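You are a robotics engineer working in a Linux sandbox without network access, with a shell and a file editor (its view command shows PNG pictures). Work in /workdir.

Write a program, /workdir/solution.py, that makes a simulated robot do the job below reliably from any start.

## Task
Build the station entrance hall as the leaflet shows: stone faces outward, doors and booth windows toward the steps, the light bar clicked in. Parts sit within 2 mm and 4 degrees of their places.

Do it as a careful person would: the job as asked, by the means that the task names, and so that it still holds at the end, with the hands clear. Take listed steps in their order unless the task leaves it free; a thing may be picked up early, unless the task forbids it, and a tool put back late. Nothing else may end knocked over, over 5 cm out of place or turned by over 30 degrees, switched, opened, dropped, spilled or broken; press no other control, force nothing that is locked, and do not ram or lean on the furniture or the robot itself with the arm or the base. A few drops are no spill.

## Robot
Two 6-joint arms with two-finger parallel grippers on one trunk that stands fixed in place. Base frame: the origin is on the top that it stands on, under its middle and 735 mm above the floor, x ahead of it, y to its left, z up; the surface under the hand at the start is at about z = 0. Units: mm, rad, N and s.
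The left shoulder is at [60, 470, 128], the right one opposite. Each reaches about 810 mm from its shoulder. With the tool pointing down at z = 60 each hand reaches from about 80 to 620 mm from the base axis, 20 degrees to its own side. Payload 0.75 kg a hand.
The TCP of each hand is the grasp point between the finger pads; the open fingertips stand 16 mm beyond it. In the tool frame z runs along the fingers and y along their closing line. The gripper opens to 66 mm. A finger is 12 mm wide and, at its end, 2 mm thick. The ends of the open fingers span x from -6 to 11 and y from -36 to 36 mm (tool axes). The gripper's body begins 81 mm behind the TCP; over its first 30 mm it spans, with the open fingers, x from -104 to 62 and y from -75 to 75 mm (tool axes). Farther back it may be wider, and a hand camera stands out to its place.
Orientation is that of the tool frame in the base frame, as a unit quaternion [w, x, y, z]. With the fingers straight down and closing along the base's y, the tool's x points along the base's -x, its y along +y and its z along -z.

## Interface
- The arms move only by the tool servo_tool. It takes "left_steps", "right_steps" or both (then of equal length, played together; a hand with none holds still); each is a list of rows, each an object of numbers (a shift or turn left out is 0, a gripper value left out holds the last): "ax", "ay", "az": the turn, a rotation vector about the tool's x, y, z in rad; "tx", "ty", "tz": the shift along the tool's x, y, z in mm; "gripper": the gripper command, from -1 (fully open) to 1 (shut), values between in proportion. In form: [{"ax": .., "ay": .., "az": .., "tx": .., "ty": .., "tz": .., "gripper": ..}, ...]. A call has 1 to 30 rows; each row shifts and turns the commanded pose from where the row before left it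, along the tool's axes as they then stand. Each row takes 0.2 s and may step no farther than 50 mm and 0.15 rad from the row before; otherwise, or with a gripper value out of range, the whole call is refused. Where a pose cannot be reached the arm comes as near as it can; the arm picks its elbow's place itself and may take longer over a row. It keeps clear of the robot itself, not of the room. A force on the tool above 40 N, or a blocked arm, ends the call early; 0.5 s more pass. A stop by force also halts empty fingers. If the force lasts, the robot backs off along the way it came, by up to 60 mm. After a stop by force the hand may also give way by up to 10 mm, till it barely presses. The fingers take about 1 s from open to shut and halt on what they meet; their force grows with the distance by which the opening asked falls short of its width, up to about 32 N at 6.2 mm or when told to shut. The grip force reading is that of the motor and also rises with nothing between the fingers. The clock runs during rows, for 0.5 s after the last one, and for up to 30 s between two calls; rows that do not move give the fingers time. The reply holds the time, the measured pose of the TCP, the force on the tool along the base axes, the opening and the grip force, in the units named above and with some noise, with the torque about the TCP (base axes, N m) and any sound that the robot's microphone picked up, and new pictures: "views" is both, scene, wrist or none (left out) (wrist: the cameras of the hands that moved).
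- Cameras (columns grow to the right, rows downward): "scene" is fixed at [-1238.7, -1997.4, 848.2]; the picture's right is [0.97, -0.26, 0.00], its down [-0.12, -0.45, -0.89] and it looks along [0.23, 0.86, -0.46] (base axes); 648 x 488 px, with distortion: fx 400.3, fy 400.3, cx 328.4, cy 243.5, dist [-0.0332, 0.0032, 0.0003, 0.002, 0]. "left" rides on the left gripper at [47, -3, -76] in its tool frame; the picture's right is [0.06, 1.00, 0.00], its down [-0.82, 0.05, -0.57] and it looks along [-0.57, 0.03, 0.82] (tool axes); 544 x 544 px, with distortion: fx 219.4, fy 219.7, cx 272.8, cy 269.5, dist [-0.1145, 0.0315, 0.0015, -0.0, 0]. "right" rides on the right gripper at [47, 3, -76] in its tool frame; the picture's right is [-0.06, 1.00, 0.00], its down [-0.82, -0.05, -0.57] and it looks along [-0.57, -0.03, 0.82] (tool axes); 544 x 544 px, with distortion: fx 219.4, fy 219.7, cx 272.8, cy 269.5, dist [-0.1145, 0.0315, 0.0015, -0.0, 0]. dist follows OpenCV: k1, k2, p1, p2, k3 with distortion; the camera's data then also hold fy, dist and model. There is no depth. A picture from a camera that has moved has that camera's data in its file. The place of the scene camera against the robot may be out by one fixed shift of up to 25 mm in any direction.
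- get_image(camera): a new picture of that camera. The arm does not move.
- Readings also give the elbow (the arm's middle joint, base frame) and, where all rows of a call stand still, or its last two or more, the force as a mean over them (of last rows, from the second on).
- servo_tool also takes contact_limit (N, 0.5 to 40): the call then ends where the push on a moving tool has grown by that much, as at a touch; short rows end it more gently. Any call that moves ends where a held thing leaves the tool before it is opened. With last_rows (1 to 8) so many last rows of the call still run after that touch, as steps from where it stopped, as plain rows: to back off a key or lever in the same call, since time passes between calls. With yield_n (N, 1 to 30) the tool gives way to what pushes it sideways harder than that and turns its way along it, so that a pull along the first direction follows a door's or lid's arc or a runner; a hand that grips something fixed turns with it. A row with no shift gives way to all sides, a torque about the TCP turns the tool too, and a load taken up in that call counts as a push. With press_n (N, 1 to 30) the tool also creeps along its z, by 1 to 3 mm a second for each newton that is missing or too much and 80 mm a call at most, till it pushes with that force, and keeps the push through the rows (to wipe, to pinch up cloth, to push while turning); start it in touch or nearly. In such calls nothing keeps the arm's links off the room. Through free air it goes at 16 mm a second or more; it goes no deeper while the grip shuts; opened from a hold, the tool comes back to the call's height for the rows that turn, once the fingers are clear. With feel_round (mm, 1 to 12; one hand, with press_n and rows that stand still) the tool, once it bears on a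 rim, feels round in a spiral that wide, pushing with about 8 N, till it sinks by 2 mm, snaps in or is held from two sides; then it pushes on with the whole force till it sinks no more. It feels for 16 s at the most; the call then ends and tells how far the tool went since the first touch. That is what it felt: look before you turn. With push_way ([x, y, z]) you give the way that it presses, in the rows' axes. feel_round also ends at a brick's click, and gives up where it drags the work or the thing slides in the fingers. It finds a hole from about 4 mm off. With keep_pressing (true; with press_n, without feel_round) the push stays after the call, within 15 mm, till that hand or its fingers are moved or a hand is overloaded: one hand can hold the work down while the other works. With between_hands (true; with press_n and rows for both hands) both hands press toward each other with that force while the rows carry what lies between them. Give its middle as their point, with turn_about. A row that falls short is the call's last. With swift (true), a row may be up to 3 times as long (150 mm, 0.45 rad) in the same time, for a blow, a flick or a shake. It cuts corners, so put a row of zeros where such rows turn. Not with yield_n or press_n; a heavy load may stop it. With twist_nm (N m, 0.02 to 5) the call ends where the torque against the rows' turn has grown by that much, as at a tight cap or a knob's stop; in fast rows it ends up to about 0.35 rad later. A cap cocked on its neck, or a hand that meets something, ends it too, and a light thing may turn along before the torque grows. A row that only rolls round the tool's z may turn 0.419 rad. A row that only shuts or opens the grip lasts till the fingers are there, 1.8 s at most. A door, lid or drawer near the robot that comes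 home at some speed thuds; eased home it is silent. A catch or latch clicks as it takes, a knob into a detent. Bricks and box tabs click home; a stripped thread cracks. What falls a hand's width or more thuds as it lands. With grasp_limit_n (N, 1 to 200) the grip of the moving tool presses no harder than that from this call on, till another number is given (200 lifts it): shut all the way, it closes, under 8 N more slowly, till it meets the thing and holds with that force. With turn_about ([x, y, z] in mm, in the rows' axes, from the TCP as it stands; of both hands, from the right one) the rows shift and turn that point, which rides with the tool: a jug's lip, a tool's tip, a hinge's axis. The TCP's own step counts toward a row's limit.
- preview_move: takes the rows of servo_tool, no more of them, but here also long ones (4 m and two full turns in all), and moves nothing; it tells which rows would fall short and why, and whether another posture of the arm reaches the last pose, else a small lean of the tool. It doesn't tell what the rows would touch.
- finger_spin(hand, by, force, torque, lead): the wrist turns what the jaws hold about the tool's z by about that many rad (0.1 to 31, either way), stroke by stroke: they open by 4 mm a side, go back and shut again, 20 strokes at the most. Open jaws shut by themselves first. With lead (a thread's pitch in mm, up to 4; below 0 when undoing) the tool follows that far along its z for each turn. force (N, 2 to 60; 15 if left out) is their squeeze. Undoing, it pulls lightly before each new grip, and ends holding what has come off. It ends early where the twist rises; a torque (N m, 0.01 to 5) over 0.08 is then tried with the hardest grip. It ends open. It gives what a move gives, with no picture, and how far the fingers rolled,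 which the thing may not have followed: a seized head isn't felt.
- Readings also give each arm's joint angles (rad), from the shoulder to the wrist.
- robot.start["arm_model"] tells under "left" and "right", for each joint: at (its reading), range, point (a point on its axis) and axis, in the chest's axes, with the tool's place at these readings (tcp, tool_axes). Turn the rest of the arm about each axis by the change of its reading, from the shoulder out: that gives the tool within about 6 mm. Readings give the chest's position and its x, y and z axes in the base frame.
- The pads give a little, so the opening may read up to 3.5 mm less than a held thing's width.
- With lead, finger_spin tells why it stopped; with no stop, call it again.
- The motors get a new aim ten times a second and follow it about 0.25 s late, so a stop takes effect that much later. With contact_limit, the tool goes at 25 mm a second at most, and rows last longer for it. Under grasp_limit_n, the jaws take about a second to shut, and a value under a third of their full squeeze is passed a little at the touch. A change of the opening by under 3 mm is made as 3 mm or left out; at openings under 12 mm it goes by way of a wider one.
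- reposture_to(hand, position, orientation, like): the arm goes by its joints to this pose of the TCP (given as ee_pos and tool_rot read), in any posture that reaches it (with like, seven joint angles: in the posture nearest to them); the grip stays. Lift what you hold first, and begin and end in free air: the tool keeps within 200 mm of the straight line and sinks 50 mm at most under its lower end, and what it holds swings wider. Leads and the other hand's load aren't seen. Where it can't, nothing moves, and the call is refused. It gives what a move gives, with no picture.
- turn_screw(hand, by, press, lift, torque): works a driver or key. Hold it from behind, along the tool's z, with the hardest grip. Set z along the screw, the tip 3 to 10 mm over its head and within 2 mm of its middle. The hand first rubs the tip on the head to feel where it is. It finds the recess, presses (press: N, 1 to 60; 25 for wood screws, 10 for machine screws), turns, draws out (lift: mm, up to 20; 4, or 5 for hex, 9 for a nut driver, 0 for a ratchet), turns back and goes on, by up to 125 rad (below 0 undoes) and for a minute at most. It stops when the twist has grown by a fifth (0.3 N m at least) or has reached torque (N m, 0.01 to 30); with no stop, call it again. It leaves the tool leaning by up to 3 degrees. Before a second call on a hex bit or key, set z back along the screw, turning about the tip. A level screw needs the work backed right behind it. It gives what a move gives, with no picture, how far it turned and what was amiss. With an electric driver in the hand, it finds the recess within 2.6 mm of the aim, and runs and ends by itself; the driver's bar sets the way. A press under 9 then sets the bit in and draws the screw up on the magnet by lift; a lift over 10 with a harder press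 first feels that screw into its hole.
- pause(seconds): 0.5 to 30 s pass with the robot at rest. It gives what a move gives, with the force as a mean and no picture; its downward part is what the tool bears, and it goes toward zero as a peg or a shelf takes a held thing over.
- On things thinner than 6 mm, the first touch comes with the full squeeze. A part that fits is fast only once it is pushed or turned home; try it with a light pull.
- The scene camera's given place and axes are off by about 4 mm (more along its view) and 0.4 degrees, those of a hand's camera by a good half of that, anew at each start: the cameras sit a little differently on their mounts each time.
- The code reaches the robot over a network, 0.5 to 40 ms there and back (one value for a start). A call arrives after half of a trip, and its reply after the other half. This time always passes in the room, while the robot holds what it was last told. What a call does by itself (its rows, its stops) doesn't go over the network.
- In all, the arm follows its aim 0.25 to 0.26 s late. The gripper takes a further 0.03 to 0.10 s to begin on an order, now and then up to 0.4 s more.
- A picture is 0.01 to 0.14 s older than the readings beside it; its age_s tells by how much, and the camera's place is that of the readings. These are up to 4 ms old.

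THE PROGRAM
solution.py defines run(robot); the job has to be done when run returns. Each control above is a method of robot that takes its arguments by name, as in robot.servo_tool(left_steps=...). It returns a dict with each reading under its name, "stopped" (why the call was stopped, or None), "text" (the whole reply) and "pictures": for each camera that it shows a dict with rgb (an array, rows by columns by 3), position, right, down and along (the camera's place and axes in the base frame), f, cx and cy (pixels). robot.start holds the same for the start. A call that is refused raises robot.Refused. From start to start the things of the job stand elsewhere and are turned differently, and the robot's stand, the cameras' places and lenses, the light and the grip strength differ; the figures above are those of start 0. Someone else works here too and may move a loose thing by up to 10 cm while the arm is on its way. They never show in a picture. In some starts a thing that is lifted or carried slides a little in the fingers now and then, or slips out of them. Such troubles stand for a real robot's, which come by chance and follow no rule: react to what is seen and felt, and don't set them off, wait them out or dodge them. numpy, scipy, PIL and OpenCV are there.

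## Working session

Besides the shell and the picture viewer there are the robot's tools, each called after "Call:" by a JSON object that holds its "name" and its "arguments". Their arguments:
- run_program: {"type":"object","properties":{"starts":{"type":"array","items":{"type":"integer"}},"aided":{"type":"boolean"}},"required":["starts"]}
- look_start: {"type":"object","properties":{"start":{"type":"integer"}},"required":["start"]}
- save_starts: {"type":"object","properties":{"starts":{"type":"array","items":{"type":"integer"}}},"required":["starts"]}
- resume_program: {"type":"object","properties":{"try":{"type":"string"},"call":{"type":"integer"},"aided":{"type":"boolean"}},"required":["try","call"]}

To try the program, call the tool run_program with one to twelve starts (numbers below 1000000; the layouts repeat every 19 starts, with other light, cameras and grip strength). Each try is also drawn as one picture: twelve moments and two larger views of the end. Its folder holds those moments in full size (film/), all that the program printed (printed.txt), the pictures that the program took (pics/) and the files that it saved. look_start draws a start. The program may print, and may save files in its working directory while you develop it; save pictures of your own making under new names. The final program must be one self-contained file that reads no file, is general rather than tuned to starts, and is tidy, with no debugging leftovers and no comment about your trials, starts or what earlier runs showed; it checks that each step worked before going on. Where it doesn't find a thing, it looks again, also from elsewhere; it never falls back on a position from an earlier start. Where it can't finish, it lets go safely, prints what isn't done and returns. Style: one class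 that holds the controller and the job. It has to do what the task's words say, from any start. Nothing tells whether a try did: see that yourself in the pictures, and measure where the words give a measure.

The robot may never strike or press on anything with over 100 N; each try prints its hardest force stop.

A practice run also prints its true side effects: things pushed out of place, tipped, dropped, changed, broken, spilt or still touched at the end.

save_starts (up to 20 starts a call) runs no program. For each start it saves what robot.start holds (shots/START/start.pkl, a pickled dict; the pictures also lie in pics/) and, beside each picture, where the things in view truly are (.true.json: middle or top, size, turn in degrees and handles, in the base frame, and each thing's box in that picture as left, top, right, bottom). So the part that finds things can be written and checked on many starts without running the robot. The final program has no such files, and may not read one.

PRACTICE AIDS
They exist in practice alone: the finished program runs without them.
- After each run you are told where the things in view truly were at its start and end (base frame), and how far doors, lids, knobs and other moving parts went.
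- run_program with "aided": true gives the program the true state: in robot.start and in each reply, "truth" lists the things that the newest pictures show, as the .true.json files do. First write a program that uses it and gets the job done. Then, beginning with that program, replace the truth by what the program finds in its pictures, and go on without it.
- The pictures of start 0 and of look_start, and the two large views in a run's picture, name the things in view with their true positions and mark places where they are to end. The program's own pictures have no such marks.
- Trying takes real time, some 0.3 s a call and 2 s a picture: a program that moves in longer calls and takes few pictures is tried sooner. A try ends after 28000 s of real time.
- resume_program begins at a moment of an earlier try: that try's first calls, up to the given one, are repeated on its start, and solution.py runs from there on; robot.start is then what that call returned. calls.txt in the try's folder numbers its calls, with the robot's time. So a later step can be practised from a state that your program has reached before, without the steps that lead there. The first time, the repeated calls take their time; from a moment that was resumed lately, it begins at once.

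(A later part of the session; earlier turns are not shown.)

```bash
cd /workdir && sed -n 60,560p solution.py
```

```text
def shifted(T, v):
    return frame(T[:3, 3] + v, T[:3, :3])


def upright(x, y, z, yaw=0):
    return frame((x, y, z), spin(Z * yaw))


HALF_TURN = upright(0, 0, 0, np.pi)


def heading(T):
    return np.arctan2(T[1, 0], T[0, 0])


def nearness(points, places):
    """Each point's distance from the nearest of the places, as seen from above."""
    gaps = np.asarray(points)[..., None, :2] - np.reshape(places, (-1, 3))[:, :2]
    return np.linalg.norm(gaps, axis=-1).min(-1, initial=np.inf)


def tightness(mm, degrees):
    """The information matrix of a pose that is known to within these spreads."""
    return np.diag(np.r_[np.ones(3) / mm, np.ones(3) / degrees / DEG] ** 2)


def downward(yaw, pitch=0):
    """A tool that points down, its camera on the side opposite to yaw, leaning toward yaw."""
    return spin(Z * yaw) @ spin(-Y * pitch) @ np.diag([-1.0, 1, -1])


# ---------------------------------------------------------------- kinematics

HANDS = ('right', 'left')
SHOULDER = {'left': np.array([60, 470, 128.0]), 'right': np.array([60, -470, 128.0])}
JOINT_SIGNS = {'left': np.array([-1, 1, 1, -1, 1, -1]), 'right': np.ones(6)}
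UPPER_ARM, FOREARM, HAND = np.array([59.75, 0, 300.03]), 300.0, 199.73
# Poses are chosen within the easy range of the joints; a move that is under way may use the full one.
EASY_RANGE = np.array([(-2.6, -1.2, 0.36, -2.9, 0.2, -3.0), (2.6, 1.2, 2.9, 2.9, 2.15, 3.0)])
FULL_RANGE = np.array([(-3.0, -1.7, 0.27, -3.04, 0.05, -3.04), (3.0, 1.215, 3.05, 3.04, 2.19, 3.04)])
LINK_WEIGHTS = (7.8, 8.8, 8.8)
FRICTION_MIDDLE = np.array([0, -0.35, 0.25, 0, 0, 0]) * DEG
FRICTION_BAND = np.array([0.28, 0.65, 0.5, 0.25, 0.25, 0.3]) * DEG


def chain(hand, q):
    """The tool's pose, and a point on and the direction of each joint's axis."""
    R1 = spin(Z * q[0])
    R2 = R1 @ spin(Y * q[1])
    R3 = R2 @ spin(Y * q[2])
    R4 = R3 @ spin(Z * q[3])
    R6 = R4 @ spin(Y * q[4]) @ spin(Z * q[5])
    shoulder = SHOULDER[hand]
    elbow = shoulder + R2 @ UPPER_ARM
    wrist = elbow + R3[:, 2] * FOREARM
    return (frame(wrist + R6[:, 2] * HAND, R6),
            np.array([shoulder, shoulder, elbow, wrist, wrist, wrist]),
            np.array([Z, R1[:, 1], R1[:, 1], R3[:, 2], R4[:, 1], R6[:, 2]]))


def jacobian(points, axes, at):
    return np.vstack([np.cross(axes, at - points).T, axes.T])


def joints_of(hand, T):
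    """The elbow-up joint angles of a tool pose, or None beyond the arm's length."""
    w = T[:3, 3] - HAND * T[:3, 2] - SHOULDER[hand]
    upper, crook = np.linalg.norm(UPPER_ARM), np.arctan2(UPPER_ARM[0], UPPER_ARM[2])
    c = (w @ w - upper ** 2 - FOREARM ** 2) / (2 * upper * FOREARM)
    if abs(c) > 1:
        return None
    bend = np.arccos(c)
    q1 = np.arctan2(w[1], w[0])
    q2 = (np.arctan2(np.hypot(w[0], w[1]), w[2]) - crook
          - np.arctan2(FOREARM * np.sin(bend), upper + FOREARM * c))
    M = (spin(Z * q1) @ spin(Y * (q2 + bend + crook))).T @ T[:3, :3]
    return np.array([q1, q2, bend + crook, np.arctan2(M[1, 2], M[0, 2]),
                     np.arccos(np.clip(M[2, 2], -1, 1)), np.arctan2(M[2, 1], -M[2, 0])])


def inward(hand, T):
    """The level direction from a pose to the arm's shoulder."""
    way = (SHOULDER[hand] - T[:3, 3]) * (1, 1, 0)
    return way / np.linalg.norm(way)


def gravity_torques(hand, q):
    T, points, axes = chain(hand, q)
    centres = ((points[1] + points[2]) / 2, (points[2] + points[3]) / 2, points[3] + T[:3, 2] * 100)
    levers = np.cross(Z, axes)
    return sum(weight / 1000 * ((points - centre) * levers).sum(1) * (np.arange(6) <= last)
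                for weight, centre, last in zip(LINK_WEIGHTS, centres, (1, 2, 5)))


# -------------------------------------------------------------------- shapes

(ANY, HIDDEN, MAT, TABLE, PLY, PAVING, PIT, STONE, WHITE, CREAM, SAND, SLATE, BROWN, GREEN, TEAL,
 GLASS, DIAL, ORANGE, DARK, RED, ICE, AMBER) = range(22)
COLOURS = np.array([
    (0, 0, 0), (56, 60, 58), (70, 100, 90), (183, 176, 144), (165, 150, 112), (166, 175, 172),
    (90, 96, 96), (175, 184, 166), (192, 202, 190), (208, 208, 170), (218, 220, 166),
    (98, 112, 116), (105, 76, 58), (85, 132, 96), (85, 150, 136), (48, 58, 60), (239, 239, 228),
    (185, 150, 108), (58, 63, 67), (120, 52, 30), (215, 230, 233), (222, 182, 76)], float)


def box(xs, ys, zs, stuff):
    return np.array(list(product(xs, ys, zs)), float), stuff


def block(w, d, z0, z1, stuff, x=0, y=0):
    return box((x - w / 2, x + w / 2), (y - d / 2, y + d / 2), (z0, z1), stuff)


def lathe(rings, stuff, n=16):
    a = (np.arange(n) + 0.5) * 2 * np.pi / n
    return np.vstack([np.c_[r * np.cos(a), r * np.sin(a), np.full(n, z)] for r, z in rings]), stuff


def slab(w, d, z0, z1, stuff, holes):
    """A plate with holes (w, d, x, y), cut into boxes."""
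    ys = sorted({-d / 2, d / 2} | {y + s * hd / 2 for _, hd, _, y in holes for s in (-1, 1)})
    boxes = []
    for y0, y1 in zip(ys, ys[1:]):
        cuts = [x + s * hw / 2 for hw, hd, x, y in holes for s in (-1, 1)
                if abs((y0 + y1) / 2 - y) < hd / 2]
        xs = [-w / 2] + sorted(cuts) + [w / 2]
        boxes += [box(span, (y0, y1), (z0, z1), stuff) for span in zip(xs[::2], xs[1::2])]
    return boxes


def shape(solids, step=2.5, berth=1):
    """A union of convex solids, with points along its open edges; it needs berth times the usual clearance."""
    planes, starts, stuffs, rows = [], [], [], []
    for corners, stuff in solids:
        hull = ConvexHull(corners)
        faces, face_of = np.unique(hull.equations.round(5), axis=0, return_inverse=True)
        starts.append(len(planes))
        planes += list(faces)
        stuffs += [stuff] * len(faces)
        for i, k in product(range(len(face_of)), range(3)):
            j = hull.neighbors[i, k]
            if i < j and face_of[i] != face_of[j]:
                a, b = corners[np.delete(hull.simplices[i], k)]
                length = np.linalg.norm(b - a)
                n = max(1, int(length / step))
                rows += [np.r_[a + t * (b - a), (b - a) / n, faces[face_of[i], :3],
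                               faces[face_of[j], :3]] for t in (np.arange(n) + 0.5) / n]
    corners = np.vstack([c for c, _ in solids])
    s = Record(planes=np.array(planes, np.float32), starts=np.array(starts), stuffs=np.array(stuffs),
               owner=np.repeat(np.arange(len(starts)), np.diff(np.r_[starts, len(planes)])),
               corners=corners, low=corners.min(0), high=corners.max(0), berth=berth)
    s.middle = (s.low + s.high) / 2
    p, along, n1, n2 = np.split(np.array(rows), 4, 1)
    free = (gap(s, p + 0.15 * (n1 - 0.6 * n2)) > 0) | (gap(s, p + 0.15 * (n2 - 0.6 * n1)) > 0)
    s.points, s.along, s.n1, s.n2 = p[free], along[free], n1[free], n2[free]
    s.box = box(*zip(s.low, s.high), ANY)[0]
    return s


def skin(s, step):
    """Points on a grid over the shape's surface, with their normals, stuffs and areas."""
    rows = []
    for axis, sign in product(range(3), (-1, 1)):
        counts = np.ceil((s.high - s.low) / step).astype(int)
        counts[axis] = 1
        cell = (s.high - s.low) / counts
        aims = s.low + (np.indices(counts).reshape(3, -1).T + 0.5) * cell
        origin = s.middle + np.eye(3)[axis] * sign * 20000
        rays = (aims - origin) / np.linalg.norm(aims - origin, axis=1, keepdims=True)
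        reach, who, stuff, normal = cast([body(s, np.eye(4))], origin, rays)
        k = (who == 0) & (np.abs(normal).argmax(1) == axis)
        area = np.prod(cell) / cell[axis] / np.abs(normal[k, axis])
        rows.append(np.c_[origin + rays[k] * reach[k, None], normal[k], stuff[k], area])
    rows = np.vstack(rows)
    return Record(points=rows[:, :3], normals=rows[:, 3:6], stuffs=rows[:, 6].astype(int), areas=rows[:, 7])


def probes_of(s, step):
    """Points on the shape's faces and edges, about step apart, to test it against others."""
    points = np.vstack([s.corners, s.points, skin(s, step).points])
    return points[np.unique((points / step * 1.3).round(), axis=0, return_index=True)[1]]


def gap(s, points):
    """A lower bound of each point's distance from the shape; below 0 inside it."""
    heights = points.astype(np.float32) @ s.planes[:, :3].T + s.planes[:, 3]
    return np.maximum.reduceat(heights, s.starts, 1).min(1)


def clearance(clouds, obstacles, cap=30.0):
    """For each cloud of points its least gap from the obstacles, up to cap."""
    least, low, high = np.full(len(clouds), cap), clouds.min(1), clouds.max(1)
    for thing in obstacles:
        s, corners = thing.shape, carry(thing.T, thing.shape.box)
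        rows = np.flatnonzero(np.maximum(corners.min(0) - high, low - corners.max(0)).max(1) < least * s.berth)
        local = carry(inverse(thing.T), clouds[rows])
        r, k = np.nonzero(np.maximum(s.low - local, local - s.high).max(2) < least[rows, None] * s.berth)
        np.minimum.at(least, rows[r], gap(s, local[r, k]) / s.berth)
    return least


def cast(bodies, origin, rays):
    """For each unit ray the distance, index, stuff and normal of the body that it meets."""
    n = len(rays)
    reach, who, stuff, normal = np.full(n, np.inf), np.full(n, -1), np.zeros(n, int), np.zeros((n, 3))
    for i, body in enumerate(bodies):
        s, R = body.shape, body.T[:3, :3]
        o, d = (origin - body.T[:3, 3]) @ R, rays @ R + 1e-9
        a, b = (s.low - o) / d, (s.high - o) / d
        near, far = np.minimum(a, b).max(1), np.maximum(a, b).min(1)
        hits = np.flatnonzero((near <= far) & (far > 0) & (near < reach))
        batch = 1000000 // len(s.planes)
        for k in (hits[j:j + batch] for j in range(0, len(hits), batch)):
            slope = d[k].astype(np.float32) @ s.planes[:, :3].T + 1e-12
            t = -(s.planes[:, :3] @ o + s.planes[:, 3]).astype(np.float32) / slope
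            enter = np.where(slope < 0, t, -np.inf)
            inward = np.maximum.reduceat(enter, s.starts, 1)
            outward = np.minimum.reduceat(np.where(slope > 0, t, np.inf), s.starts, 1)
            inward[(inward > outward) | (inward <= 0)] = np.inf
            face = np.where(s.owner == inward.argmin(1)[:, None], enter, -np.inf).argmax(1)
            nearer = inward.min(1) < reach[k]
            k, face = k[nearer], face[nearer]
            reach[k], who[k], stuff[k] = inward.min(1)[nearer], i, s.stuffs[face]
            normal[k] = s.planes[face, :3] @ R.T
    return reach, who, stuff, normal


def shade(stuff, normal, light):
    return COLOURS[stuff] * (light[0] + (light[1] - light[0]) * np.clip(normal[:, 2], -0.4, 1))[:, None]


def body(form, T, info=None, **more):
    """A shape in the world; with info, a fit may move it about the pose that it has now."""
    return Record(shape=form, T=T, prior=T, info=info, **more)


# ------------------------------------------------------------ kit and hands
# A part's frame: origin in the middle of its foot, x along it, front toward -y.

MAT_TOP, PLATE_TOP, SOCKET_DEPTH, PLAY = 9.0, 21.0, 5.0, 0.4
COLUMN_XS = [(k - 2.5) * 32.12 for k in range(6)]
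LAMP_XS = [(k - 3.5) * 17.12 for k in range(8)]
BAYS = np.array([-61.1, -32.1, 0, 32.1, 61.1])
SOCKETS = ([(174, 14, 0, 50.1), (174, 14, 0, -14.2), (30, 18, 0, 30)]
           + [(12, 46, s * 80.3, 18) for s in (-1, 1)] + [(36, 14, s * 44.1, 18) for s in (-1, 1)]
           + [(16, 16, x, -48.3) for x in COLUMN_XS])


def prism(outline, ys, stuff):
    return np.array([(x, y, z) for y in ys for x, z in outline], float), stuff


def taper(sections, stuff):
    return np.array([(x, y, z) for z, xs, ys in sections for x in xs for y in ys], float), stuff


def foot(w, d, height, stuff):
    """A block whose lower edges are bevelled."""
    return taper([(z, (cut - w / 2, w / 2 - cut), (cut - d / 2, d / 2 - cut))
                  for z, cut in ((0, 1), (1, 0), (height, 0))], stuff)


def turned(solid, R):
    return solid[0] @ R.T, solid[1]


def gable(eave, ridge, ys, stuff):
    return prism(((-88.7, 5), (88.7, 5), (-88.7, eave), (88.7, eave), (0, ridge)), ys, stuff)


def dials(radius, proud, stuff):
    ring = [(radius * np.cos(a), 21.2 + radius * np.sin(a)) for a in np.arange(12) * np.pi / 6]
    dial = prism(ring, (-12 - proud, 12 + proud), stuff)
    return [dial, turned(dial, spin(Z * np.pi / 2))]


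def part(name, solids, turns=1):
    """A shape that can be searched for. It looks the same in so many turns about its z."""
    s = shape(solids)
    size = s.high - s.low
    s.name, s.turns = name, turns
    s.skin = skin(s, np.sqrt(size @ np.roll(size, 1) / 130))
    s.probes = probes_of(s, 6)
    return s


def wall(name, length, depth, doors=0):
    """A wall on a plinth, with two rows of windows and a cornice in front; the long ones end in piers."""
    solids = [foot(length, depth, 8.8, PAVING), block(length, 6, 8.8, 100, STONE),
              block(length, 1, 96, 100, STONE, y=-3)]
    for x in BAYS[np.abs(BAYS) < length / 2]:
        solids += [block(16.2, 6.2, 48.3, 84.1, GLASS, x),
                   block(16.2, 6.2, *((9.8, 36.9, RED) if abs(x) < doors else (17.4, 36.8, GLASS)), x)]
    for x in (-79.8, 79.8) * (length > 100):
        solids += [block(13.6, 13.3, 8.8, 96, STONE, x), block(14.4, 14.2, 96, 100, STONE, x)]
    s = part(name, solids)
    s.skin.stuffs[(s.skin.stuffs == STONE) & (s.skin.normals[:, 1] > 0.9)] = CREAM  # its inner face is plain
    ledge = (s.skin.stuffs == PAVING) & (s.skin.normals[:, 2] > 0.9)  # from above its top shows, not its plinth
    s.skin.points[ledge] = s.skin.points[ledge] * (1, 0.4, 0) + Z * 100
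    s.skin.stuffs[ledge], s.skin.areas[ledge] = STONE, 0.4 * s.skin.areas[ledge]
    return s


PLATE = part('base plate', slab(189, 127, -SOCKET_DEPTH, 0, PAVING,
                                [(w + 2 * PLAY, d + 2 * PLAY, x, y) for w, d, x, y in SOCKETS])
             + [block(189, 127, MAT_TOP - PLATE_TOP, -SOCKET_DEPTH, PIT)])
COLUMN = part('column', [foot(16, 16, 8.3, SAND), lathe([(7.3, 8.3), (7.3, 10.3)], SAND, 12),
                         lathe([(6.5, 10.3), (6.2, 50), (5.5, 93.3)], SAND),
                         lathe([(5.5, 93.3), (6.8, 96.8)], SAND, 8), block(14.5, 14.5, 96.8, 100, SAND),
                         lathe([(2.2, 100), (2.2, 103), (1, 106)], SAND, 8)], 4)
WINDOW_WALL = wall('window wall', 174, 14)
DOOR_WALL = wall('door wall', 174, 14, 40)
SIDE_WALL = wall('side wall', 46, 12)
FRAME = part('ceiling frame', slab(187, 125, 17.3, 22, WHITE, [(179.6, 117.3, 0, 0)])
             + slab(182, 119.8, 0, 17.3, WHITE, [(148.2, 50, 0, 19), (148.2, 16.2, 0, -30.1)])
             + [block(14, d, 2.4, top, WHITE, x, 19 + y) for x in (-67.2, 67.2)
                for d, top, y in ((15, 6.6, 0), (2.5, 11.3, -8.7), (2.5, 11.3, 8.7))])
ROOF = part('roof', [block(179.3, 117.1, 0, 6, STONE), gable(6.1, 30.4, (-56.5, 56.5), SLATE),
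                     gable(7.2, 30.8, (-58.3, -56.5), STONE), gable(7.2, 30.8, (56.5, 58.3), STONE),
                     block(32, 32, 20, 38.3, STONE)] + slab(32, 32, 38.3, 43.8, STONE, [(25, 25, 0, 0)]), 2)
TURRET = part('turret', [foot(24.2, 24.2, 33.3, STONE), block(28.2, 28.2, 33.3, 36.4, WHITE),
                         lathe([(4.2, 36.4), (4.2, 42), (3.2, 43)], STONE, 8)]
              + dials(9.4, 0.3, DARK) + dials(7.8, 0.5, DIAL), 4)
DOME = part('dome', [lathe([(12, 0), (12, 10), (11.1, 14.6), (8.5, 18.5), (4.6, 21.1), (2, 21.9)], TEAL),
                     lathe([(2, 21.9), (0.3, 30)], TEAL, 6), lathe([(4.5, -0.1), (4.5, 1)], DARK, 8)], 8)
BOOTH = part('booth', [block(30, 18, 0, 33.5, GREEN), block(32, 20, 33.5, 36, WHITE)]
             + [block(10.2, 1, 17, 30.9, SAND, x=s * 7.1, y=-8.7) for s in (-1, 1)])
BENCH = part('bench', [block(36, 14, 0, 5.6, STONE), block(34.4, 13.5, 5.6, 10.3, BROWN),
                       block(34.4, 2.9, 10.3, 17, BROWN)]
             + [block(1.3, 13.8, 5.6, 12.7, BROWN, x=k * 16.8) for k in (-1, 0, 1)], 2)
BAR = part('light bar', [block(147, 13.2, 0, 7.4, WHITE), block(147, 13.2, 7.4, 7.9, ICE)]
           + [block(4.1, 4.1, 7.4, 8.1, AMBER, x) for x in LAMP_XS], 2)
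BAR.skin.points[BAR.skin.stuffs == ICE, 1] *= 0.6  # its top is sampled between the copper tracks

# The work board in the plate's frame: mat, steps and battens, racks, and the leaflet that leans behind.
RACKS = ([(174, 14, -235, y) for y in (53, -2)] + [(46, 12, x, -57) for x in (-285, -185)]
         + [(16, 16, -135 - 40 * k, -117) for k in range(6)])
MAT_BOARD = shape([block(760, 520, -PLATE_TOP, -13, PLY, y=98), block(752, 512, -13, -12, MAT, y=98)], 20)
LEAFLET = shape([taper([(-12, (-212, 212), (160, 310)), (252, (-212, 212), (306, 310))], ANY)], 20)
BOARD = [MAT_BOARD,
         shape([taper([(-12, (-72, 72), (-81, -63.5)), (-2, (-72, 72), (-66, -63.5))], PAVING)]
               + [block(114, 8, -12.5, -8, ORANGE, y=y) for y in (-86, 68)]
               + [block(8, 73, -12.5, -8, ORANGE, x, -9) for x in (-99, 99)], 20),
         shape([block(w + 10, d + 10, -12.5, -8, ORANGE, x, y) for w, d, x, y in RACKS], 20),
         LEAFLET]
ROOM = ([shape([box((-60, 900), (-1200, 1200), (-20, 0), TABLE)], 500),
         shape([lathe([(54, 0), (54, 40), (40, 90)], ANY), lathe([(32, 90), (32, 900)], ANY, 8)], 50)]
        + [shape([(lathe(rings, DARK, 8)[0] + (*SHOULDER[hand][:2], 0), DARK) for rings in (
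            [(111, 0), (111, 20)], [(76, 20), (76, 75)], [(60, 75), (60, 170)])], 50, 2) for hand in HANDS])
MAT_EVERYWHERE = shape([box((0, 900), (-1200, 1200), (0, 1), MAT)], 500)
UNSEEN = shape([box((40, 560), (-750, 900), (0, 125), ANY)], 500)

FINGERS = [shape([taper([(z, xs, np.multiply(ys, side)) for z, xs, ys in (
    (16.5, (-3.5, 8.5), (0, 2.5)), (-10, (-12, 16), (0, 11)), (-40, (-23, 26), (3, 28)),
    (-80, (-28, 30), (5, 31)))], HIDDEN)], 4) for side in (-1, 1)]
PALM = shape([box((-28, 28), (-75, 75), (-115, -72), HIDDEN),
              box((-112, -28), (-22, 22), (-138, -91), HIDDEN),
              box((28, 66), (-24, 24), (-115, -68), HIDDEN),
              box((-35, 35), (-35, 35), (-225, -115), HIDDEN)], 8)
LOWER_ARM = shape([box((-35, 35), (-35, 35), (-FOREARM - 30, 25), HIDDEN)], 15)
for limb, spacing in ((FINGERS[0], 5), (FINGERS[1], 5), (PALM, 11), (LOWER_ARM, 25)):
    limb.probes = probes_of(limb, spacing)


def hand_bodies(T, opening):
    return [body(PALM, T)] + [body(finger, T @ frame(Y * side * opening / 2))
                              for finger, side in zip(FINGERS, (-1, 1))]


def cloud(bodies):
    return np.vstack([carry(b.T, b.shape.probes) for b in bodies])


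# ----------------------------------------------------------- grips and steps

FINGER_GAP, HOVER = 6.0, 40.0
ASKEW = 35 * DEG  # a small part turns this far into fingers that have no room to meet it squarely
UPRIGHT, SIDES = np.eye(3), [spin(v * np.pi / 2) for v in (X, Y, -X, -Y)]
PAD = np.mgrid[-3:8.1:1.5, 0:1, 3.5:16:1.5].reshape(3, -1).T
PAD_MIDDLE = np.array([2.5, 0, 11])
# Where a part may be pinched: point, closing axes, width, the tips' reach past the point, cost.
PINCHES = {
    'bench': [((0, 0, 10), [X], 35, 3.5, 0), ((0, 0, 5.5), [Y], 14, 3.5, 4)],
    'booth': [((0, 0, 30), [X], 32, 6, 0), ((0, 0, 30), [Y], 20, 6, 0.5),
              ((0, 0, 16), [X], 30, 5, 2), ((0, 0, 16), [Y], 18, 5, 2)],
    'window wall': [((0, 0, 84), [Y], 7, 7, 0)],
    'door wall': [((0, 0, 84), [Y], 7, 7, 0)],
    'side wall': [((0, 0, 84), [Y], 7, 7, 0), ((0, 0, 70), [X], 46, 3, 4)],
    'column': [((0, 0, 86), [X, Y], 12, 6, 0), ((0, 0, 60), [spin(Z * k * 45 * DEG) @ X for k in range(4)], 12, 6, 4)],
    'ceiling frame': [((0, -14, 12), [Y], 16, 6, 0)],
    'light bar': [((x, 0, 5), [Y], 13, 3, abs(x) / 14) for x in (0, -58, 58)],
    'roof': [((0, 0, 38), [X, Y], 32, 6, 0)],
    'turret': [((0, 0, 30), [X, Y], 28, 6, 0), ((0, 0, 17), [X, Y], 24, 6, 0.5)],
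    'dome': [((0, 0, 8), [spin(Z * k * 15 * DEG) @ X for k in range(12)], 24, 4, 0),
             ((0, 0, 8.4), [spin(Z * k * 30 * DEG) @ (0.8, 0, 0.6) for k in range(12)], 27.5, 4, 1)]}


def grips_of(form):
    """The ways to hold a part, the handiest first; hold is the part's pose in the tool's frame."""
    if hasattr(form, 'grips'):
        return form.grips
    grips = []
    for point, axes, width, reach, cost in PINCHES[form.name]:
        pads = np.vstack([PAD + Y * side * (width / 2 - 1.5) for side in (-1, 1)])
        for axis, pitch, side, less in product(axes, np.arange(-180, 180, 10) * DEG, (1, -1), (0, 2.5, 5)):
            along = spin(axis * pitch) @ (axis * axis[2] - Z) / np.sqrt(1 - axis[2] ** 2)
            R = np.c_[np.cross(side * axis, along), side * axis, along]
            G = frame(point - R @ (2.5, 0, 16 - reach + less), R)
            if (gap(form, carry(G, pads)) < 0).sum() < 12:
                continue
            turnable = max(form.high) < 45 and axis is Y and abs(pitch) < 0.4
            for askew in (0, -1, 1)[:1 + 2 * turnable]:
                H, opening = upright(0, 0, 0, askew * ASKEW) @ G, min(width + 2 * FINGER_GAP + 14 * abs(askew), 66)
                palm, *fingers = (gap(form, cloud([b])).min() for b in hand_bodies(H, opening))
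                if palm > 6 and min(fingers) > 2:
                    awkward = 3 * min(abs(pitch), 1) ** 2 + 0.6 * less + 6 * abs(askew)
                    grips.append(Record(hold=inverse(H), point=np.array(point), axis=side * axis, width=width,
                                        opening=opening, cost=cost + awkward))
    # Where the hand has no room over a small part, it stands aside and one finger sweeps the part to the middle.
    small = form.high[2] < 45 and form.high[1] < 20
    for grip, side in product([grip for grip in grips if small and grip.cost < 6], (-1, 1)):
        hold = shifted(grip.hold, Y * side * (33 - grip.width / 2 - FINGER_GAP))
        grips.append(Record(**dict(vars(grip), hold=hold, opening=66, cost=grip.cost + 7)))
    form.grips = sorted(grips, key=lambda grip: grip.cost)
    return form.grips


def rests_of(form):
    """The rotations in which a part stands firm, other than upright."""
    sizes = np.abs(SIDES) @ (form.high - form.low)
    return [R for R, size in zip(SIDES, sizes) if size[2] < 3 * size.min()]


def points_down(G):
    """Whether a tool comes from high enough, with its jaws level enough, to work on the table."""
    return G[2, 2] < -0.45 and abs(G[2, 1]) < 0.5


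def squared(hold, grip):
    """A part's pose in the tool's frame once the flat pads have centred and squared it."""
    R = spin(np.cross(hold[:3, :3] @ grip.axis, Y)) @ hold[:3, :3]
    return frame(carry(hold, grip.point) * (1, 0, 1) - R @ grip.point, R)


def step(form, base, x, y, z, yaw=0, depth=SOCKET_DEPTH):
    """A part's place on the part below it; it enters its seat by depth."""
    return Record(form=form, base=base, place=upright(x, y, z, yaw * DEG), depth=depth)


STEPS = ([step(BENCH, PLATE, x, 18, -5) for x in (44.1, -44.1)]
         + [step(BOOTH, PLATE, 0, 30, -5), step(WINDOW_WALL, PLATE, 0, 50.1, -5, 180),
            step(SIDE_WALL, PLATE, -80.3, 18, -5, -90), step(SIDE_WALL, PLATE, 80.3, 18, -5, 90),
            step(DOOR_WALL, PLATE, 0, -14.2, -5)]
         + [step(COLUMN, PLATE, x, -48.3, -5) for x in COLUMN_XS[::-1]]
         + [step(FRAME, PLATE, 0, 0, 95, depth=6), step(BAR, FRAME, 0, 19, 6.6, depth=10.7),
            step(ROOF, FRAME, 0, 0, 17.3, depth=4.7), step(TURRET, ROOF, 0, 0, 38.3, depth=5.5),
            step(DOME, TURRET, 0, 0, 36.4, depth=6.6)])


def site_of(step):
    """A step's place in the plate's frame."""
    below = [other for other in STEPS if other.form is step.base]
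    return site_of(below[0]) @ step.place if below else step.place


def turns_of(form, T):
    return [T @ upright(0, 0, 0, 2 * np.pi * k / form.turns) for k in range(form.turns)]


def misfit(form, T, goal):
    """How far a part's foot is beside its goal at most, how far above it, and its tilt in degrees."""
    foot = form.box[::2] * (1, 1, 0) * (form is not DOME)
    way = carry(T, foot) - carry(goal, foot)
    return np.abs(way @ goal[:3, :2]).max(), way[:, 2].max(), np.arccos(min(T[:3, 2] @ goal[:3, 2], 1)) / DEG


# -------------------------------------------------------------------- vision

COLUMNS = 544
LIGHTS = ((0.35, 0.75), (0.55, 1), (0.9, 1.05))  # on upright and on level faces: dim, usual, bright
SPAN = 8.0  # so many pixels along an edge count as one measurement


def project(lens, points):
    """The pixels of points given in the camera's frame."""
    fx, fy, cx, cy, k1, k2, p1, p2 = lens
    z = np.maximum(points[..., 2], 1e-3)
    x, y = points[..., 0] / z, points[..., 1] / z
    r = np.minimum(x * x + y * y, 9)
    g = 1 + r * (k1 + k2 * r)
    return np.stack([fx * (x * g + 2 * p1 * x * y + p2 * (r + 2 * x * x)) + cx,
                     fy * (y * g + p1 * (r + 2 * y * y) + 2 * p2 * x * y) + cy], -1)


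def rays_of(lens, pixels):
    rays = np.concatenate([(pixels - lens[2:4]) / lens[:2], np.ones_like(pixels[..., :1])], -1)
    for _ in range(20):
        rays[..., :2] -= 0.9 * (project(lens, rays) - pixels) / lens[:2]
    return rays / np.linalg.norm(rays, axis=-1, keepdims=True)
```

```bash
cd /workdir && sed -n 560,960p solution.py
```

```text
def pick(image, pixels):
    pixels = pixels.astype(np.float32)
    return cv2.remap(image, pixels[..., 0], pixels[..., 1], cv2.INTER_CUBIC,
                     borderMode=cv2.BORDER_REPLICATE).astype(np.float32)


def outline(view, thing, others):
    """The edge points of a body that should show in a view, with their expected contrast."""
    s, M = thing.shape, inverse(view.T) @ thing.T
    P = carry(M, s.points)
    front1, front2 = (((n @ M[:3, :3].T) * P).sum(1) < 0 for n in (s.n1, s.n2))
    uv = project(view.lens, P)
    k = np.flatnonzero(((front1 != front2) | (front1 & ((s.n1 * s.n2).sum(1) < 0.8))) & (P[:, 2] > 10)
                       & (uv.min(1) > 5) & (uv[:, 0] < COLUMNS - 6) & (uv[:, 1] < 440))
    P, uv, along = P[k], uv[k], s.along[k] @ M[:3, :3].T
    tangent = (project(view.lens, P + 0.1 * along) - uv) / 0.1
    length = np.linalg.norm(tangent, axis=1) + 1e-9
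    normal = tangent[:, ::-1] * (-1, 1) / length[:, None]
    side = np.cross(P, along)
    side /= np.linalg.norm(side, axis=1, keepdims=True) + 1e-9
    rate = ((project(view.lens, P + 0.2 * side) - uv) * normal).sum(1, keepdims=True) / 0.2 + 1e-9
    probes = np.vstack([P + side / rate * d for d in (-1, 1, 0, -4, 4)])
    distance = np.linalg.norm(probes, axis=1)
    rays = probes / distance[:, None] @ view.T[:3, :3].T
    hit = cast([thing] + [b for b in others if b is not thing], view.T[:3, 3], rays)
    veiled = cast(view.screens, view.T[:3, 3], rays)[0] < hit[0]
    hit[2][veiled & (hit[1] != 0)] = HIDDEN
    reach, who, stuff, distance, slant, veiled = (
        a.reshape(5, -1) for a in (*hit[:3], distance, -(rays * hit[3]).sum(1), veiled))
    between = np.abs(carry(view.eye, P)[:, 1]) < view.jaws
    dim, usual, bright = (shade(hit[2], hit[3], light).reshape(5, len(k), 3) for light in LIGHTS)
    contrast = usual[1] - usual[0]
    ok = ((reach[2] > distance[2] - 0.6) & (between | ~veiled.any(0)) & (who[:2] == 0).any(0)
          & ((who[:2] != 0).any(0) | (slant[:2] > 0.2).all(0)) & (length > 0.2) & (np.abs(contrast).max(1) > 12)
          & ((who[:2] == 0) | (reach[:2] > distance[2] - 1.5)).all(0))
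    extremes = np.where((stuff[0] == stuff[1])[:, None], contrast, [dim[1] - bright[0], bright[1] - dim[0]])
    extremes *= (stuff[:2] > HIDDEN).all(0)[:, None]
    hue = np.diff(tone(COLOURS)[stuff[:2], :2], axis=0)[0] * (stuff[:2] != ANY).all(0)[:, None]
    return Record(view=view, thing=thing, index=k[ok], points=s.points[k[ok]], uv=uv[ok],
                  normal=normal[ok], extremes=extremes[:, ok], hue=hue[ok], gain=(side * rate)[ok], depth=P[ok, 2],
                  span=np.minimum(length[ok], SPAN) / SPAN)


def find_edges(line, reach, by_hue, count=4):
    """Adds to an outline the offsets and strengths of the edges found across it; by_hue, only those that fit in hue."""
    steps = np.arange(-reach - 1.5, reach + 1.6, 0.5)
    across = line.uv[:, None] + steps[:, None] * line.normal[:, None]
    tangent = line.normal[:, None, ::-1] * (1, -1)
    profile = sum(pick(line.view.image, across + s * tangent) for s in (-1, 0, 1)) / 3
    light = (np.maximum(profile, 0) / 255) ** 2.2
    after, before = light[:, 3:] + light[:, 2:-1], light[:, 1:-2] + light[:, :-3]
    expected = (np.einsum('nkc,enc->enk', after - before, line.extremes) >= 0).any(0)
    slope = np.linalg.norm(after - before, axis=2) * expected
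    a, b, c = slope[:, :-2], slope[:, 1:-1], slope[:, 2:]
    strength = b * 58 * ((after + before).mean(2)[:, 1:-1] / 4 + 0.004) ** -0.545
    strength *= (b > a) & (b >= c) & (strength > 5)
    if by_hue:
        hues = np.einsum('nkc,nc->nk', tone(np.maximum(profile, 0))[..., :2], line.hue)
        hues, size = np.pad(hues, ((0, 0), (2, 2)), 'edge'), (line.hue ** 2).sum(1, keepdims=True)
        turn = (hues[:, 9:] + hues[:, 8:-1] - hues[:, 1:-8] - hues[:, :-9]) / 2
        strength *= np.where(size > 0.2 ** 2, np.clip((turn / (size + 1e-6) - 0.1) / 0.3, 0, 1), 1)
    place = steps[2:-3] + 0.25 + 0.25 * np.clip((a - c) / np.minimum(a - 2 * b + c, -1e-6), -2, 2)
    best = np.argsort(-strength, 1)[:, :count]
    line.offsets = np.take_along_axis(place, best, 1)
    line.strengths = np.minimum(np.abs(np.take_along_axis(strength, best, 1)), 60) ** 1.5
    return line


def agreement(line, M, sigma):
    """Each outline point's miss in pixels and its weight, with the body at M in the camera."""
    P = carry(M, line.points)
    miss = line.offsets - ((line.gain * P).sum(1) * line.depth / P[:, 2])[:, None]
    weight = line.strengths * np.exp(-0.5 * (miss / sigma) ** 2)
    total = weight.sum(1)
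    return (weight * miss).sum(1) / (total + 1e-9), total / (total + 40)


def leverage(line, item):
    """How far a nudge of the line's body, or of its view, moves each point across the outline."""
    P, g = carry(line.thing.T, line.points), line.gain @ line.view.T[:3, :3].T
    return np.c_[g, np.cross(P - item.T[:3, 3], g)] * (1 if item is line.thing else -1)


def fit(views, things, others, by_hue=False):
    """Moves the views, and the things that are free, till outlines and pictures agree.

    The search across the outlines begins as wide as the poses are in doubt and then narrows. Each view
    and thing gets the count of its measurements, the share of them that were found, and its covariance.
    """
    free = [item for item in views + things if item.info is not None]
    slot = {id(item): slice(6 * i, 6 * i + 6) for i, item in enumerate(free)}
    world = list({id(b): b for b in things + others}.values())
    for scale in (1, 0.4, 0.16, 0.06):
        lines = [line for view in views for thing in things for line in [outline(view, thing, world)] if len(line.uv)]
        for line in lines:
            line.free = [item for item in (line.thing, line.view) if item.info is not None]
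            spread = sum(((J @ np.linalg.inv(item.info)) * J).sum(1).mean()
                         for item in line.free for J in [leverage(line, item)])
            line.sigma = scale * min(np.sqrt(spread), 7)
            find_edges(line, max(round(2 * line.sigma), 3), by_hue)
        for shrink in (1, 0.75, 0.55):
            H, pull = np.zeros((6 * len(free),) * 2), np.zeros(6 * len(free))
            for item in free:
                H[slot[id(item)], slot[id(item)]] = item.info
                pull[slot[id(item)]] = item.info @ offset(item.prior, item.T)
            for line in lines:
                sigma = max(line.sigma, 1.3) * shrink
                line.miss, line.weight = agreement(line, inverse(line.view.T) @ line.thing.T, sigma)
                J = np.zeros((len(line.uv), len(pull)))
                for item in line.free:
                    J[:, slot[id(item)]] = leverage(line, item)
                weighted = J.T * line.span * line.weight / sigma ** 2
                H += weighted @ J
                pull += weighted @ line.miss
            step = np.linalg.solve(H, pull)
            for item in free:
                item.T = nudge(item.T, step[slot[id(item)]])
        if all(line.sigma <= 1.3 for line in lines):
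            break
    spread = np.linalg.inv(H)
    for item in views + things:
        own = [line for line in lines if item is line.thing or item is line.view]
        item.count = sum(line.span.sum() for line in own)
        item.share = sum(line.span @ line.weight for line in own) / max(item.count, 1)
        item.spread = spread[slot[id(item)], slot[id(item)]] if item.info is not None else None


# Searching goes by colour: a pose scores where its pixels fit the part better than they fit
# what is known to stand there. Colours are binned by red/green, blue/green and brightness.

TONE_LOW, TONE_STEP, TONE_BINS = np.array([-0.9, -0.9, 2.5]), np.array([0.03, 0.03, 0.1]), (60, 42, 32)
STRANGE = 5.0
ROWS = 400
# What is known is rendered in cells of two by two pixels; CELLS holds each pixel's cell.
CELL_CENTRES = np.stack(np.meshgrid(np.arange(0.5, COLUMNS, 2), np.arange(0.5, ROWS, 2)), -1).reshape(-1, 2)
CELLS = (np.arange(ROWS)[:, None] // 2 * (COLUMNS // 2) + np.arange(COLUMNS) // 2).ravel()


def tone(rgb):
    r, g, b = np.moveaxis(np.log(rgb + 4.0), -1, 0)
    return np.stack([r - g, b - g, (r + g + b) / 3], -1)


def greenest(rgb):
    """The colour of the greenest tenth of a picture."""
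    pixels = cv2.resize(rgb[:ROWS], None, fx=1 / 8, fy=1 / 8, interpolation=cv2.INTER_AREA).reshape(-1, 3)
    return np.median(pixels[np.argsort(tone(pixels)[:, 0])[len(pixels) // 30:len(pixels) // 7]], 0)


def facing(normal_z):
    return (normal_z > 0.25).astype(int) + (normal_z > 0.7)


def oddness_table():
    """How odd each binned colour is for each stuff, on an upright, a sloping and a level face."""
    tones = TONE_LOW + (np.indices(TONE_BINS).reshape(3, -1).T + 0.5) * TONE_STEP
    table = np.zeros((len(COLOURS), 3, len(tones)), np.float32)
    for stuff, (level, shadow) in product(range(len(COLOURS)), enumerate((1, 0.45, 0))):
        usual = tone(COLOURS[stuff])
        hue = 0.035 + 0.03 * shadow + 0.13 * np.abs(usual[:2]).max() + 0.05 * max(4.5 - usual[2], 0)
        miss = tones - usual - shadow * np.array([0.01, -0.08, -0.66])
        miss /= np.c_[np.full((len(miss), 2), hue), np.where(miss[:, 2] < 0, 0.45, 0.2 + 0.15 * shadow)]
        table[stuff, level] = np.minimum(2.5 * np.log1p((miss ** 2).sum(1) / 3) + 0.5 * shadow, STRANGE)
    table[ANY] = 1.5
    return table


ODDNESS = oddness_table()


def digest(view, bodies):
    """Renders the known bodies into a view and bins its colours, freed of their cast."""
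    view.rays = (rays_of(view.lens, CELL_CENTRES) @ view.T[:3, :3].T).astype(np.float32)
    view.reach = np.full(len(view.rays), np.inf, np.float32)
    view.stuff, view.level = np.zeros((2, len(view.rays)), np.int8)
    paint(view, view.screens + bodies)
    tones = tone(view.image[:ROWS])
    plain = np.isin(view.stuff, (MAT, TABLE))
    tints = (tones[::2, ::2].reshape(-1, 3) - tone(COLOURS)[view.stuff])[plain]
    tints = tints[(np.abs(tints) < (0.2, 0.16, 0.6)).all(1)]
    tones -= np.median(tints, 0) + (0, 0, 0.02) if len(tints) > 2000 else 0
    view.bins = np.ravel_multi_index(np.moveaxis(((tones - TONE_LOW) / TONE_STEP).astype(int), -1, 0),
                                     TONE_BINS, 'clip').ravel().astype(np.int32)


def paint(view, bodies):
    reach, _, stuff, normal = cast(bodies, view.T[:3, 3], view.rays)
    k = reach < view.reach
    view.reach[k], view.stuff[k], view.level[k] = reach[k], stuff[k], facing(normal[k, 2])
    view.odd = None


def sight(view, points):
    """The pixel's index for points in the camera's frame, and whether nothing known hides them."""
    u, v = np.moveaxis((project(view.lens.astype(np.float32), points) + 0.5).astype(int), -1, 0)
    inside = (points[..., 2] > 10) & (u >= 0) & (u < COLUMNS) & (v >= 0) & (v < ROWS)
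    pixel = (v * COLUMNS + u) * inside
    distance = np.sqrt(np.einsum('...i,...i', points, points))
    return pixel, inside & (distance < view.reach[CELLS[pixel]] + 6), distance


def oddness(view):
    """How odd each pixel is for the known bodies at it or next to it, lit or in shadow."""
    if view.odd is None:
        view.odd, width = STRANGE, COLUMNS // 2
        for step in (0, -1, 1, -width, width):
            cell = np.clip(CELLS + step, 0, len(view.stuff) - 1)
            lit, shaded = (ODDNESS[view.stuff[cell], level, view.bins] for level in (view.level[cell], 0))
            view.odd = np.minimum(view.odd, np.minimum(lit, shaded + 0.5) + 0.5 * bool(step))
    return view.odd


def evidence(views, form, poses, thin=1):
    """For each pose of a shape, how much better it explains the views, and its area in them."""
    points, normals, stuffs, areas = (a[::thin] for a in vars(form.skin).values())
    gain, area = np.zeros((2, len(poses)))
    level = facing(poses[:, 2, :3] @ normals.T)
    for view in views:
        M = (inverse(view.T) @ poses).astype(np.float32)
        middle = M[:, :3, :3] @ form.middle + M[:, :3, 3]
        k = np.flatnonzero((middle[:, 2] > 0) & (middle[:, 1] < middle[:, 2]) & ((middle ** 2).sum(1) < 520 ** 2))
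        turn = M[k, :3, :3].transpose(0, 2, 1)
        P = points.astype(np.float32) @ turn + M[k, None, :3, 3]
        pixel, seen, distance = sight(view, P)
        slant = np.maximum(-np.einsum('...i,...i', P, normals.astype(np.float32) @ turn), 0) / distance
        weight = seen * slant * areas * thin * (view.lens[0] / np.maximum(distance, 100)) ** 2
        gain[k] += (weight * (oddness(view)[pixel] - ODDNESS[stuffs, level[k], view.bins[pixel]])).sum(1)
        area[k] += weight.sum(1)
    return gain, area


def promise(views, form, points):
    """How well the colours seen at each point speak for a shape there."""
    best = ODDNESS[np.unique(form.skin.stuffs)].min((0, 1))
    total, count = np.zeros((2, len(points)))
    for view in views:
        pixel, seen, distance = sight(view, carry(inverse(view.T), points).astype(np.float32))
        seen &= distance < 520
        total += seen * (oddness(view)[pixel] - best[view.bins[pixel]] - 1)
        count += seen
    return np.maximum(total / (count + 1.5), 0)


def marks(views, thing):
    """Two votes on a part: that its front is where it is taken to be, and that it has red doors.

    The booth's front has the windows; a wall's stone face has light pediments over the upper windows.
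    """
    if thing.shape is BOOTH:
        return np.subtract(*evidence(views, BOOTH, np.array([thing.T, thing.T @ HALF_TURN]))[0]) / 100, 0
    if 'wall' not in thing.shape.name:
        return 0, 0
    bays, votes = BAYS[np.abs(BAYS) < thing.shape.high[0]], np.zeros(2)
    spots = ((-3, 87.5), (3, 87.5), (-15.3, 87.5), (15.3, 87.5), (-4, 29), (4, 29))
    for view, side in product(views, (-1, 1)):
        M = inverse(view.T) @ thing.T
        P = carry(M, [[(x + dx, 3.2 * side, z) for dx, z in spots] for x in bays])
        _, seen, distance = sight(view, P)
        red, _, light = tone(pick(view.image, project(view.lens, P))).T
        weight = np.maximum(-side * P[:, 0] @ M[:3, 1] / distance[:, 0] - 0.3, 0)
        relief = light[:2].mean(0) - light[2:4].mean(0)
        votes += (-side * (weight * seen[:, :4].all(1)) @ np.clip(relief / 0.06 - 1, -1, 1),
                  (weight * seen[:, 4:].all(1) * (np.abs(bays) < 40)) @ np.clip(red[4:].mean(0) / 0.2 - 1, -1, 1))
    return votes


def face_up(T):
    """A pose of the light bar, rolled about its length till its top is up."""
    across = np.cross(Z, T[:3, 0]) / (np.hypot(*T[:2, 0]) + 1e-9)
    R = np.c_[T[:3, 0], across, np.cross(T[:3, 0], across)]
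    return frame(carry(T, BAR.middle) - R @ BAR.middle, R)


def lamps_up(views, T):
    """Whether amber lamps show on the upper face of a light bar that lies along T."""
    for view, dx, dy in product(views, (-2, 0, 2), (-2.5, 0, 2.5)):
        P = carry(inverse(view.T) @ face_up(T), [[(x + dx + aside, dy, 8) for x in LAMP_XS] for aside in (0, -7, 7)])
        blue = tone(pick(view.image, project(view.lens, P)))[..., 1]
        if (sight(view, P)[1].all(0) & (blue[0] < blue[1:].min(0) - 0.12)).sum() > 2:
            return True
    return False


def spun(poses, turns, form):
    """Poses turned about the shape's middle by rotation vectors in world axes."""
    result = poses.copy()
    result[:, :3, :3] = Rotation.from_rotvec(turns).as_matrix() @ poses[:, :3, :3]
    result[:, :3, 3] += (poses[:, :3, :3] - result[:, :3, :3]) @ form.middle
    return result


def jittered(poses, spread, random):
    """Poses nudged at random with this covariance."""
    x = random.multivariate_normal(np.zeros(6), spread, len(poses))
    result = poses.copy()
    result[:, :3, :3] = Rotation.from_rotvec(x[:, 3:]).as_matrix() @ poses[:, :3, :3]
    result[:, :3, 3] += x[:, :3]
    return result


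def evolve(poses, rate, vary, rounds=14, keep=24):
    """Improves poses by varying the best of them, by less and less; returns the best one."""
    scores = rate(poses, 5)
    poses = poses[np.argsort(-scores)[:keep * 6]]
    scores = rate(poses, 1)
    for scale in np.geomspace(1, 0.12, rounds):
        best = np.argsort(-scores)[:max(int(keep * scale), 5)]
        young = vary(poses[np.resize(best, 130)], scale)
        poses, scores = np.vstack([poses[best], young]), np.r_[scores[best], rate(young, 1)]
    return poses[scores.argmax()]


# ---------------------------------------------------------------- controller

# Spreads of an arm's errors: joint zeros, sag per N m, the shoulder's pose, the camera's mount.
ARM_SPREADS = np.r_[[3 * DEG] * 6, [0.3 * DEG] * 6, 3, 3, 4, [0.4 * DEG] * 3, [2.5] * 3, [0.3 * DEG] * 3]
# The first sight of the plate fixes the world's frame, so both shoulders may be off together.
COMMON_ERROR = np.zeros((3, 48))
COMMON_ERROR[0, [12, 36]] = COMMON_ERROR[1, [13, 37]] = 40
COMMON_ERROR[2, [17, 41, 36]] = np.array([1, 1, -2 * SHOULDER['left'][1]]) * 5 * DEG
ERROR_PRIOR = np.diag(np.tile(ARM_SPREADS, 2) ** 2) + COMMON_ERROR.T @ COMMON_ERROR
JOINT_LEVERS = np.array([450, 450, 350, 200, 250, 100])
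MARGINS = (18, 8)
FAIR, GOOD, SURE = 0.46, 0.6, 0.72  # the merits from which a find counts, is trusted, and is beyond doubt
FAINT = 0.18  # the share of a held part's outline that has to be found
WORK_REACH = 490.0  # parts are taken to lie no farther to the left or right of the plate
EASY = 3.0  # the cost below which a grip counts as easy
MOST_SLIDE = 12.0  # a part that has slid farther in the fingers is set down and taken anew
RESERVE = 6.0  # a way must stay allowed if the hand comes this much nearer to its shoulder
SAG = 15.0  # the room that is kept under a carried part, in case it slides
BUMP = 10.0  # in N: an empty hand that is pushed up harder than this has met something
SQUEEZES = {'turret': 13}  # in N, for parts with an edge that would dig into the pads
MODEL_NOISE = np.linalg.inv(tightness(0.25, 0.06))
STIFFNESS = np.array([43, 265, 227, 10, 37, 10]) * 1100.0  # of the joints, in N mm per rad
# How tightly a placed part keeps its pose; how a held one does, if it sits firm and if it has slid.
SOCKET_SLACK, STOREY_SLACK = tightness((0.35, 0.35, 0.2), (0.6, 0.6, 0.3)), tightness((1.5, 1.5, 0.4), (0.2, 0.2, 0.4))
FIRM, SLID = tightness((1, 0.35, 1), (0.5, 1.5, 0.35)), tightness((4, 0.5, 4), (0.8, 7, 0.5))
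PECKS = [0 * X, 0 * X] + [spin(Z * k * 2.4) @ Y * (1 + 0.08 * k) for k in range(14)]
HOMES = {'right': frame((270, -430, 260), downward(0)),
         'left': frame((250, 400, 260), downward(-40 * DEG, 20 * DEG))}


# Where to look for the plate; bearing, slant and distance of the looks at it; spots and bearings of a survey.
PLATE_LOOKS = ((330, -250), (330, -420), (330, -80), (220, -250))
CALIBRATION_LOOKS = {'right': ((0, 10, 330), (60, 20, 290), (120, 0, 270), (170, -15, 270), (60, -20, 280),
                               (-30, 20, 280), (-80, 0, 260)),
                     'left': ((-65, 35, 390), (-45, 45, 370), (-85, 50, 360))}
SURVEYS = {'right': ((250, -480, 0), (440, -470, -30), (130, -280, 60), (120, -80, 60), (270, -30, 30), (430, -40, 60)),
           'left': ((130, 110, -60), (280, 130, -90), (440, 130, -30), (380, 40, -90))}


class Builder:
    """Drives the robot and builds the hall."""

    def __init__(self, robot):
        self.robot = robot
        self.random = np.random.default_rng(1)
        self.errors, self.doubt, self.fixes = np.zeros(48), ERROR_PRIOR, []
        self.arms = [Record(name=name, slot=slice(24 * i, 24 * i + 24), aim=None, held=None, hold=None, grip=None,
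                            greens=[]) for i, name in enumerate(HANDS)]
        self.right, self.left = self.arms
        self.read(robot.start)
        for arm in self.arms:
            picture = robot.start['pictures'][arm.name]
            u, _, v = np.linalg.svd(np.c_[picture['right'], picture['down'], picture['along']])
            arm.mount = inverse(chain(arm.name, arm.q)[0]) @ frame(picture['position'], u @ v)
            arm.lens = np.r_[picture['f'], picture['fy'], picture['cx'], picture['cy'], picture['dist'][:4]]
        self.scenery, self.keep_out = [body(form, frame()) for form in ROOM], [body(UNSEEN, frame())]
        self.plate, self.things, self.views, self.mirages = None, [], [], {}
        self.reserve, self.standard, self.deposits, self.spurned, self.adrift = RESERVE, FAIR, [], [], False

    # ---- readings and calibration

    def read(self, reply):
        """Takes in a reply; the joint angles are sharpened by the pose that comes with them."""
        self.reply = reply
        for arm in self.arms:
            q = np.delete(reply[arm.name + '_joint angles'], 2) * JOINT_SIGNS[arm.name]
            turn = Rotation.from_quat(np.roll(reply[arm.name + '_tool_rot'], -1)).as_matrix()
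            T, points, axes = chain(arm.name, q)
            J = jacobian(points, axes, T[:3, 3])
            weighted = J.T @ tightness(0.08, 0.05)
            miss = offset(frame(reply[arm.name + '_ee_pos'], turn), T)
            arm.q = q + np.linalg.solve(weighted @ J + np.eye(6) / 0.0004 ** 2, weighted @ miss)
            arm.aim = arm.q if arm.aim is None else arm.aim
            arm.opening = reply[arm.name + '_grip_width']
            arm.force = np.array(reply[arm.name + '_contact_force'])
            if arm.held is not None:
                arm.held.T = self.tool(arm) @ arm.hold

    def shoulder_error(self, arm):
        return nudge(frame(SHOULDER[arm.name]), self.errors[arm.slot][12:18]) @ frame(-SHOULDER[arm.name])

    def joint_error(self, arm, q):
        return self.errors[arm.slot][:6] + self.errors[arm.slot][6:12] * gravity_torques(arm.name, q)

    def tool(self, arm, q=None):
        """Where the tool truly is at these joint readings."""
        q = arm.q if q is None else q
        return self.shoulder_error(arm) @ chain(arm.name, q + self.joint_error(arm, q))[0]
```

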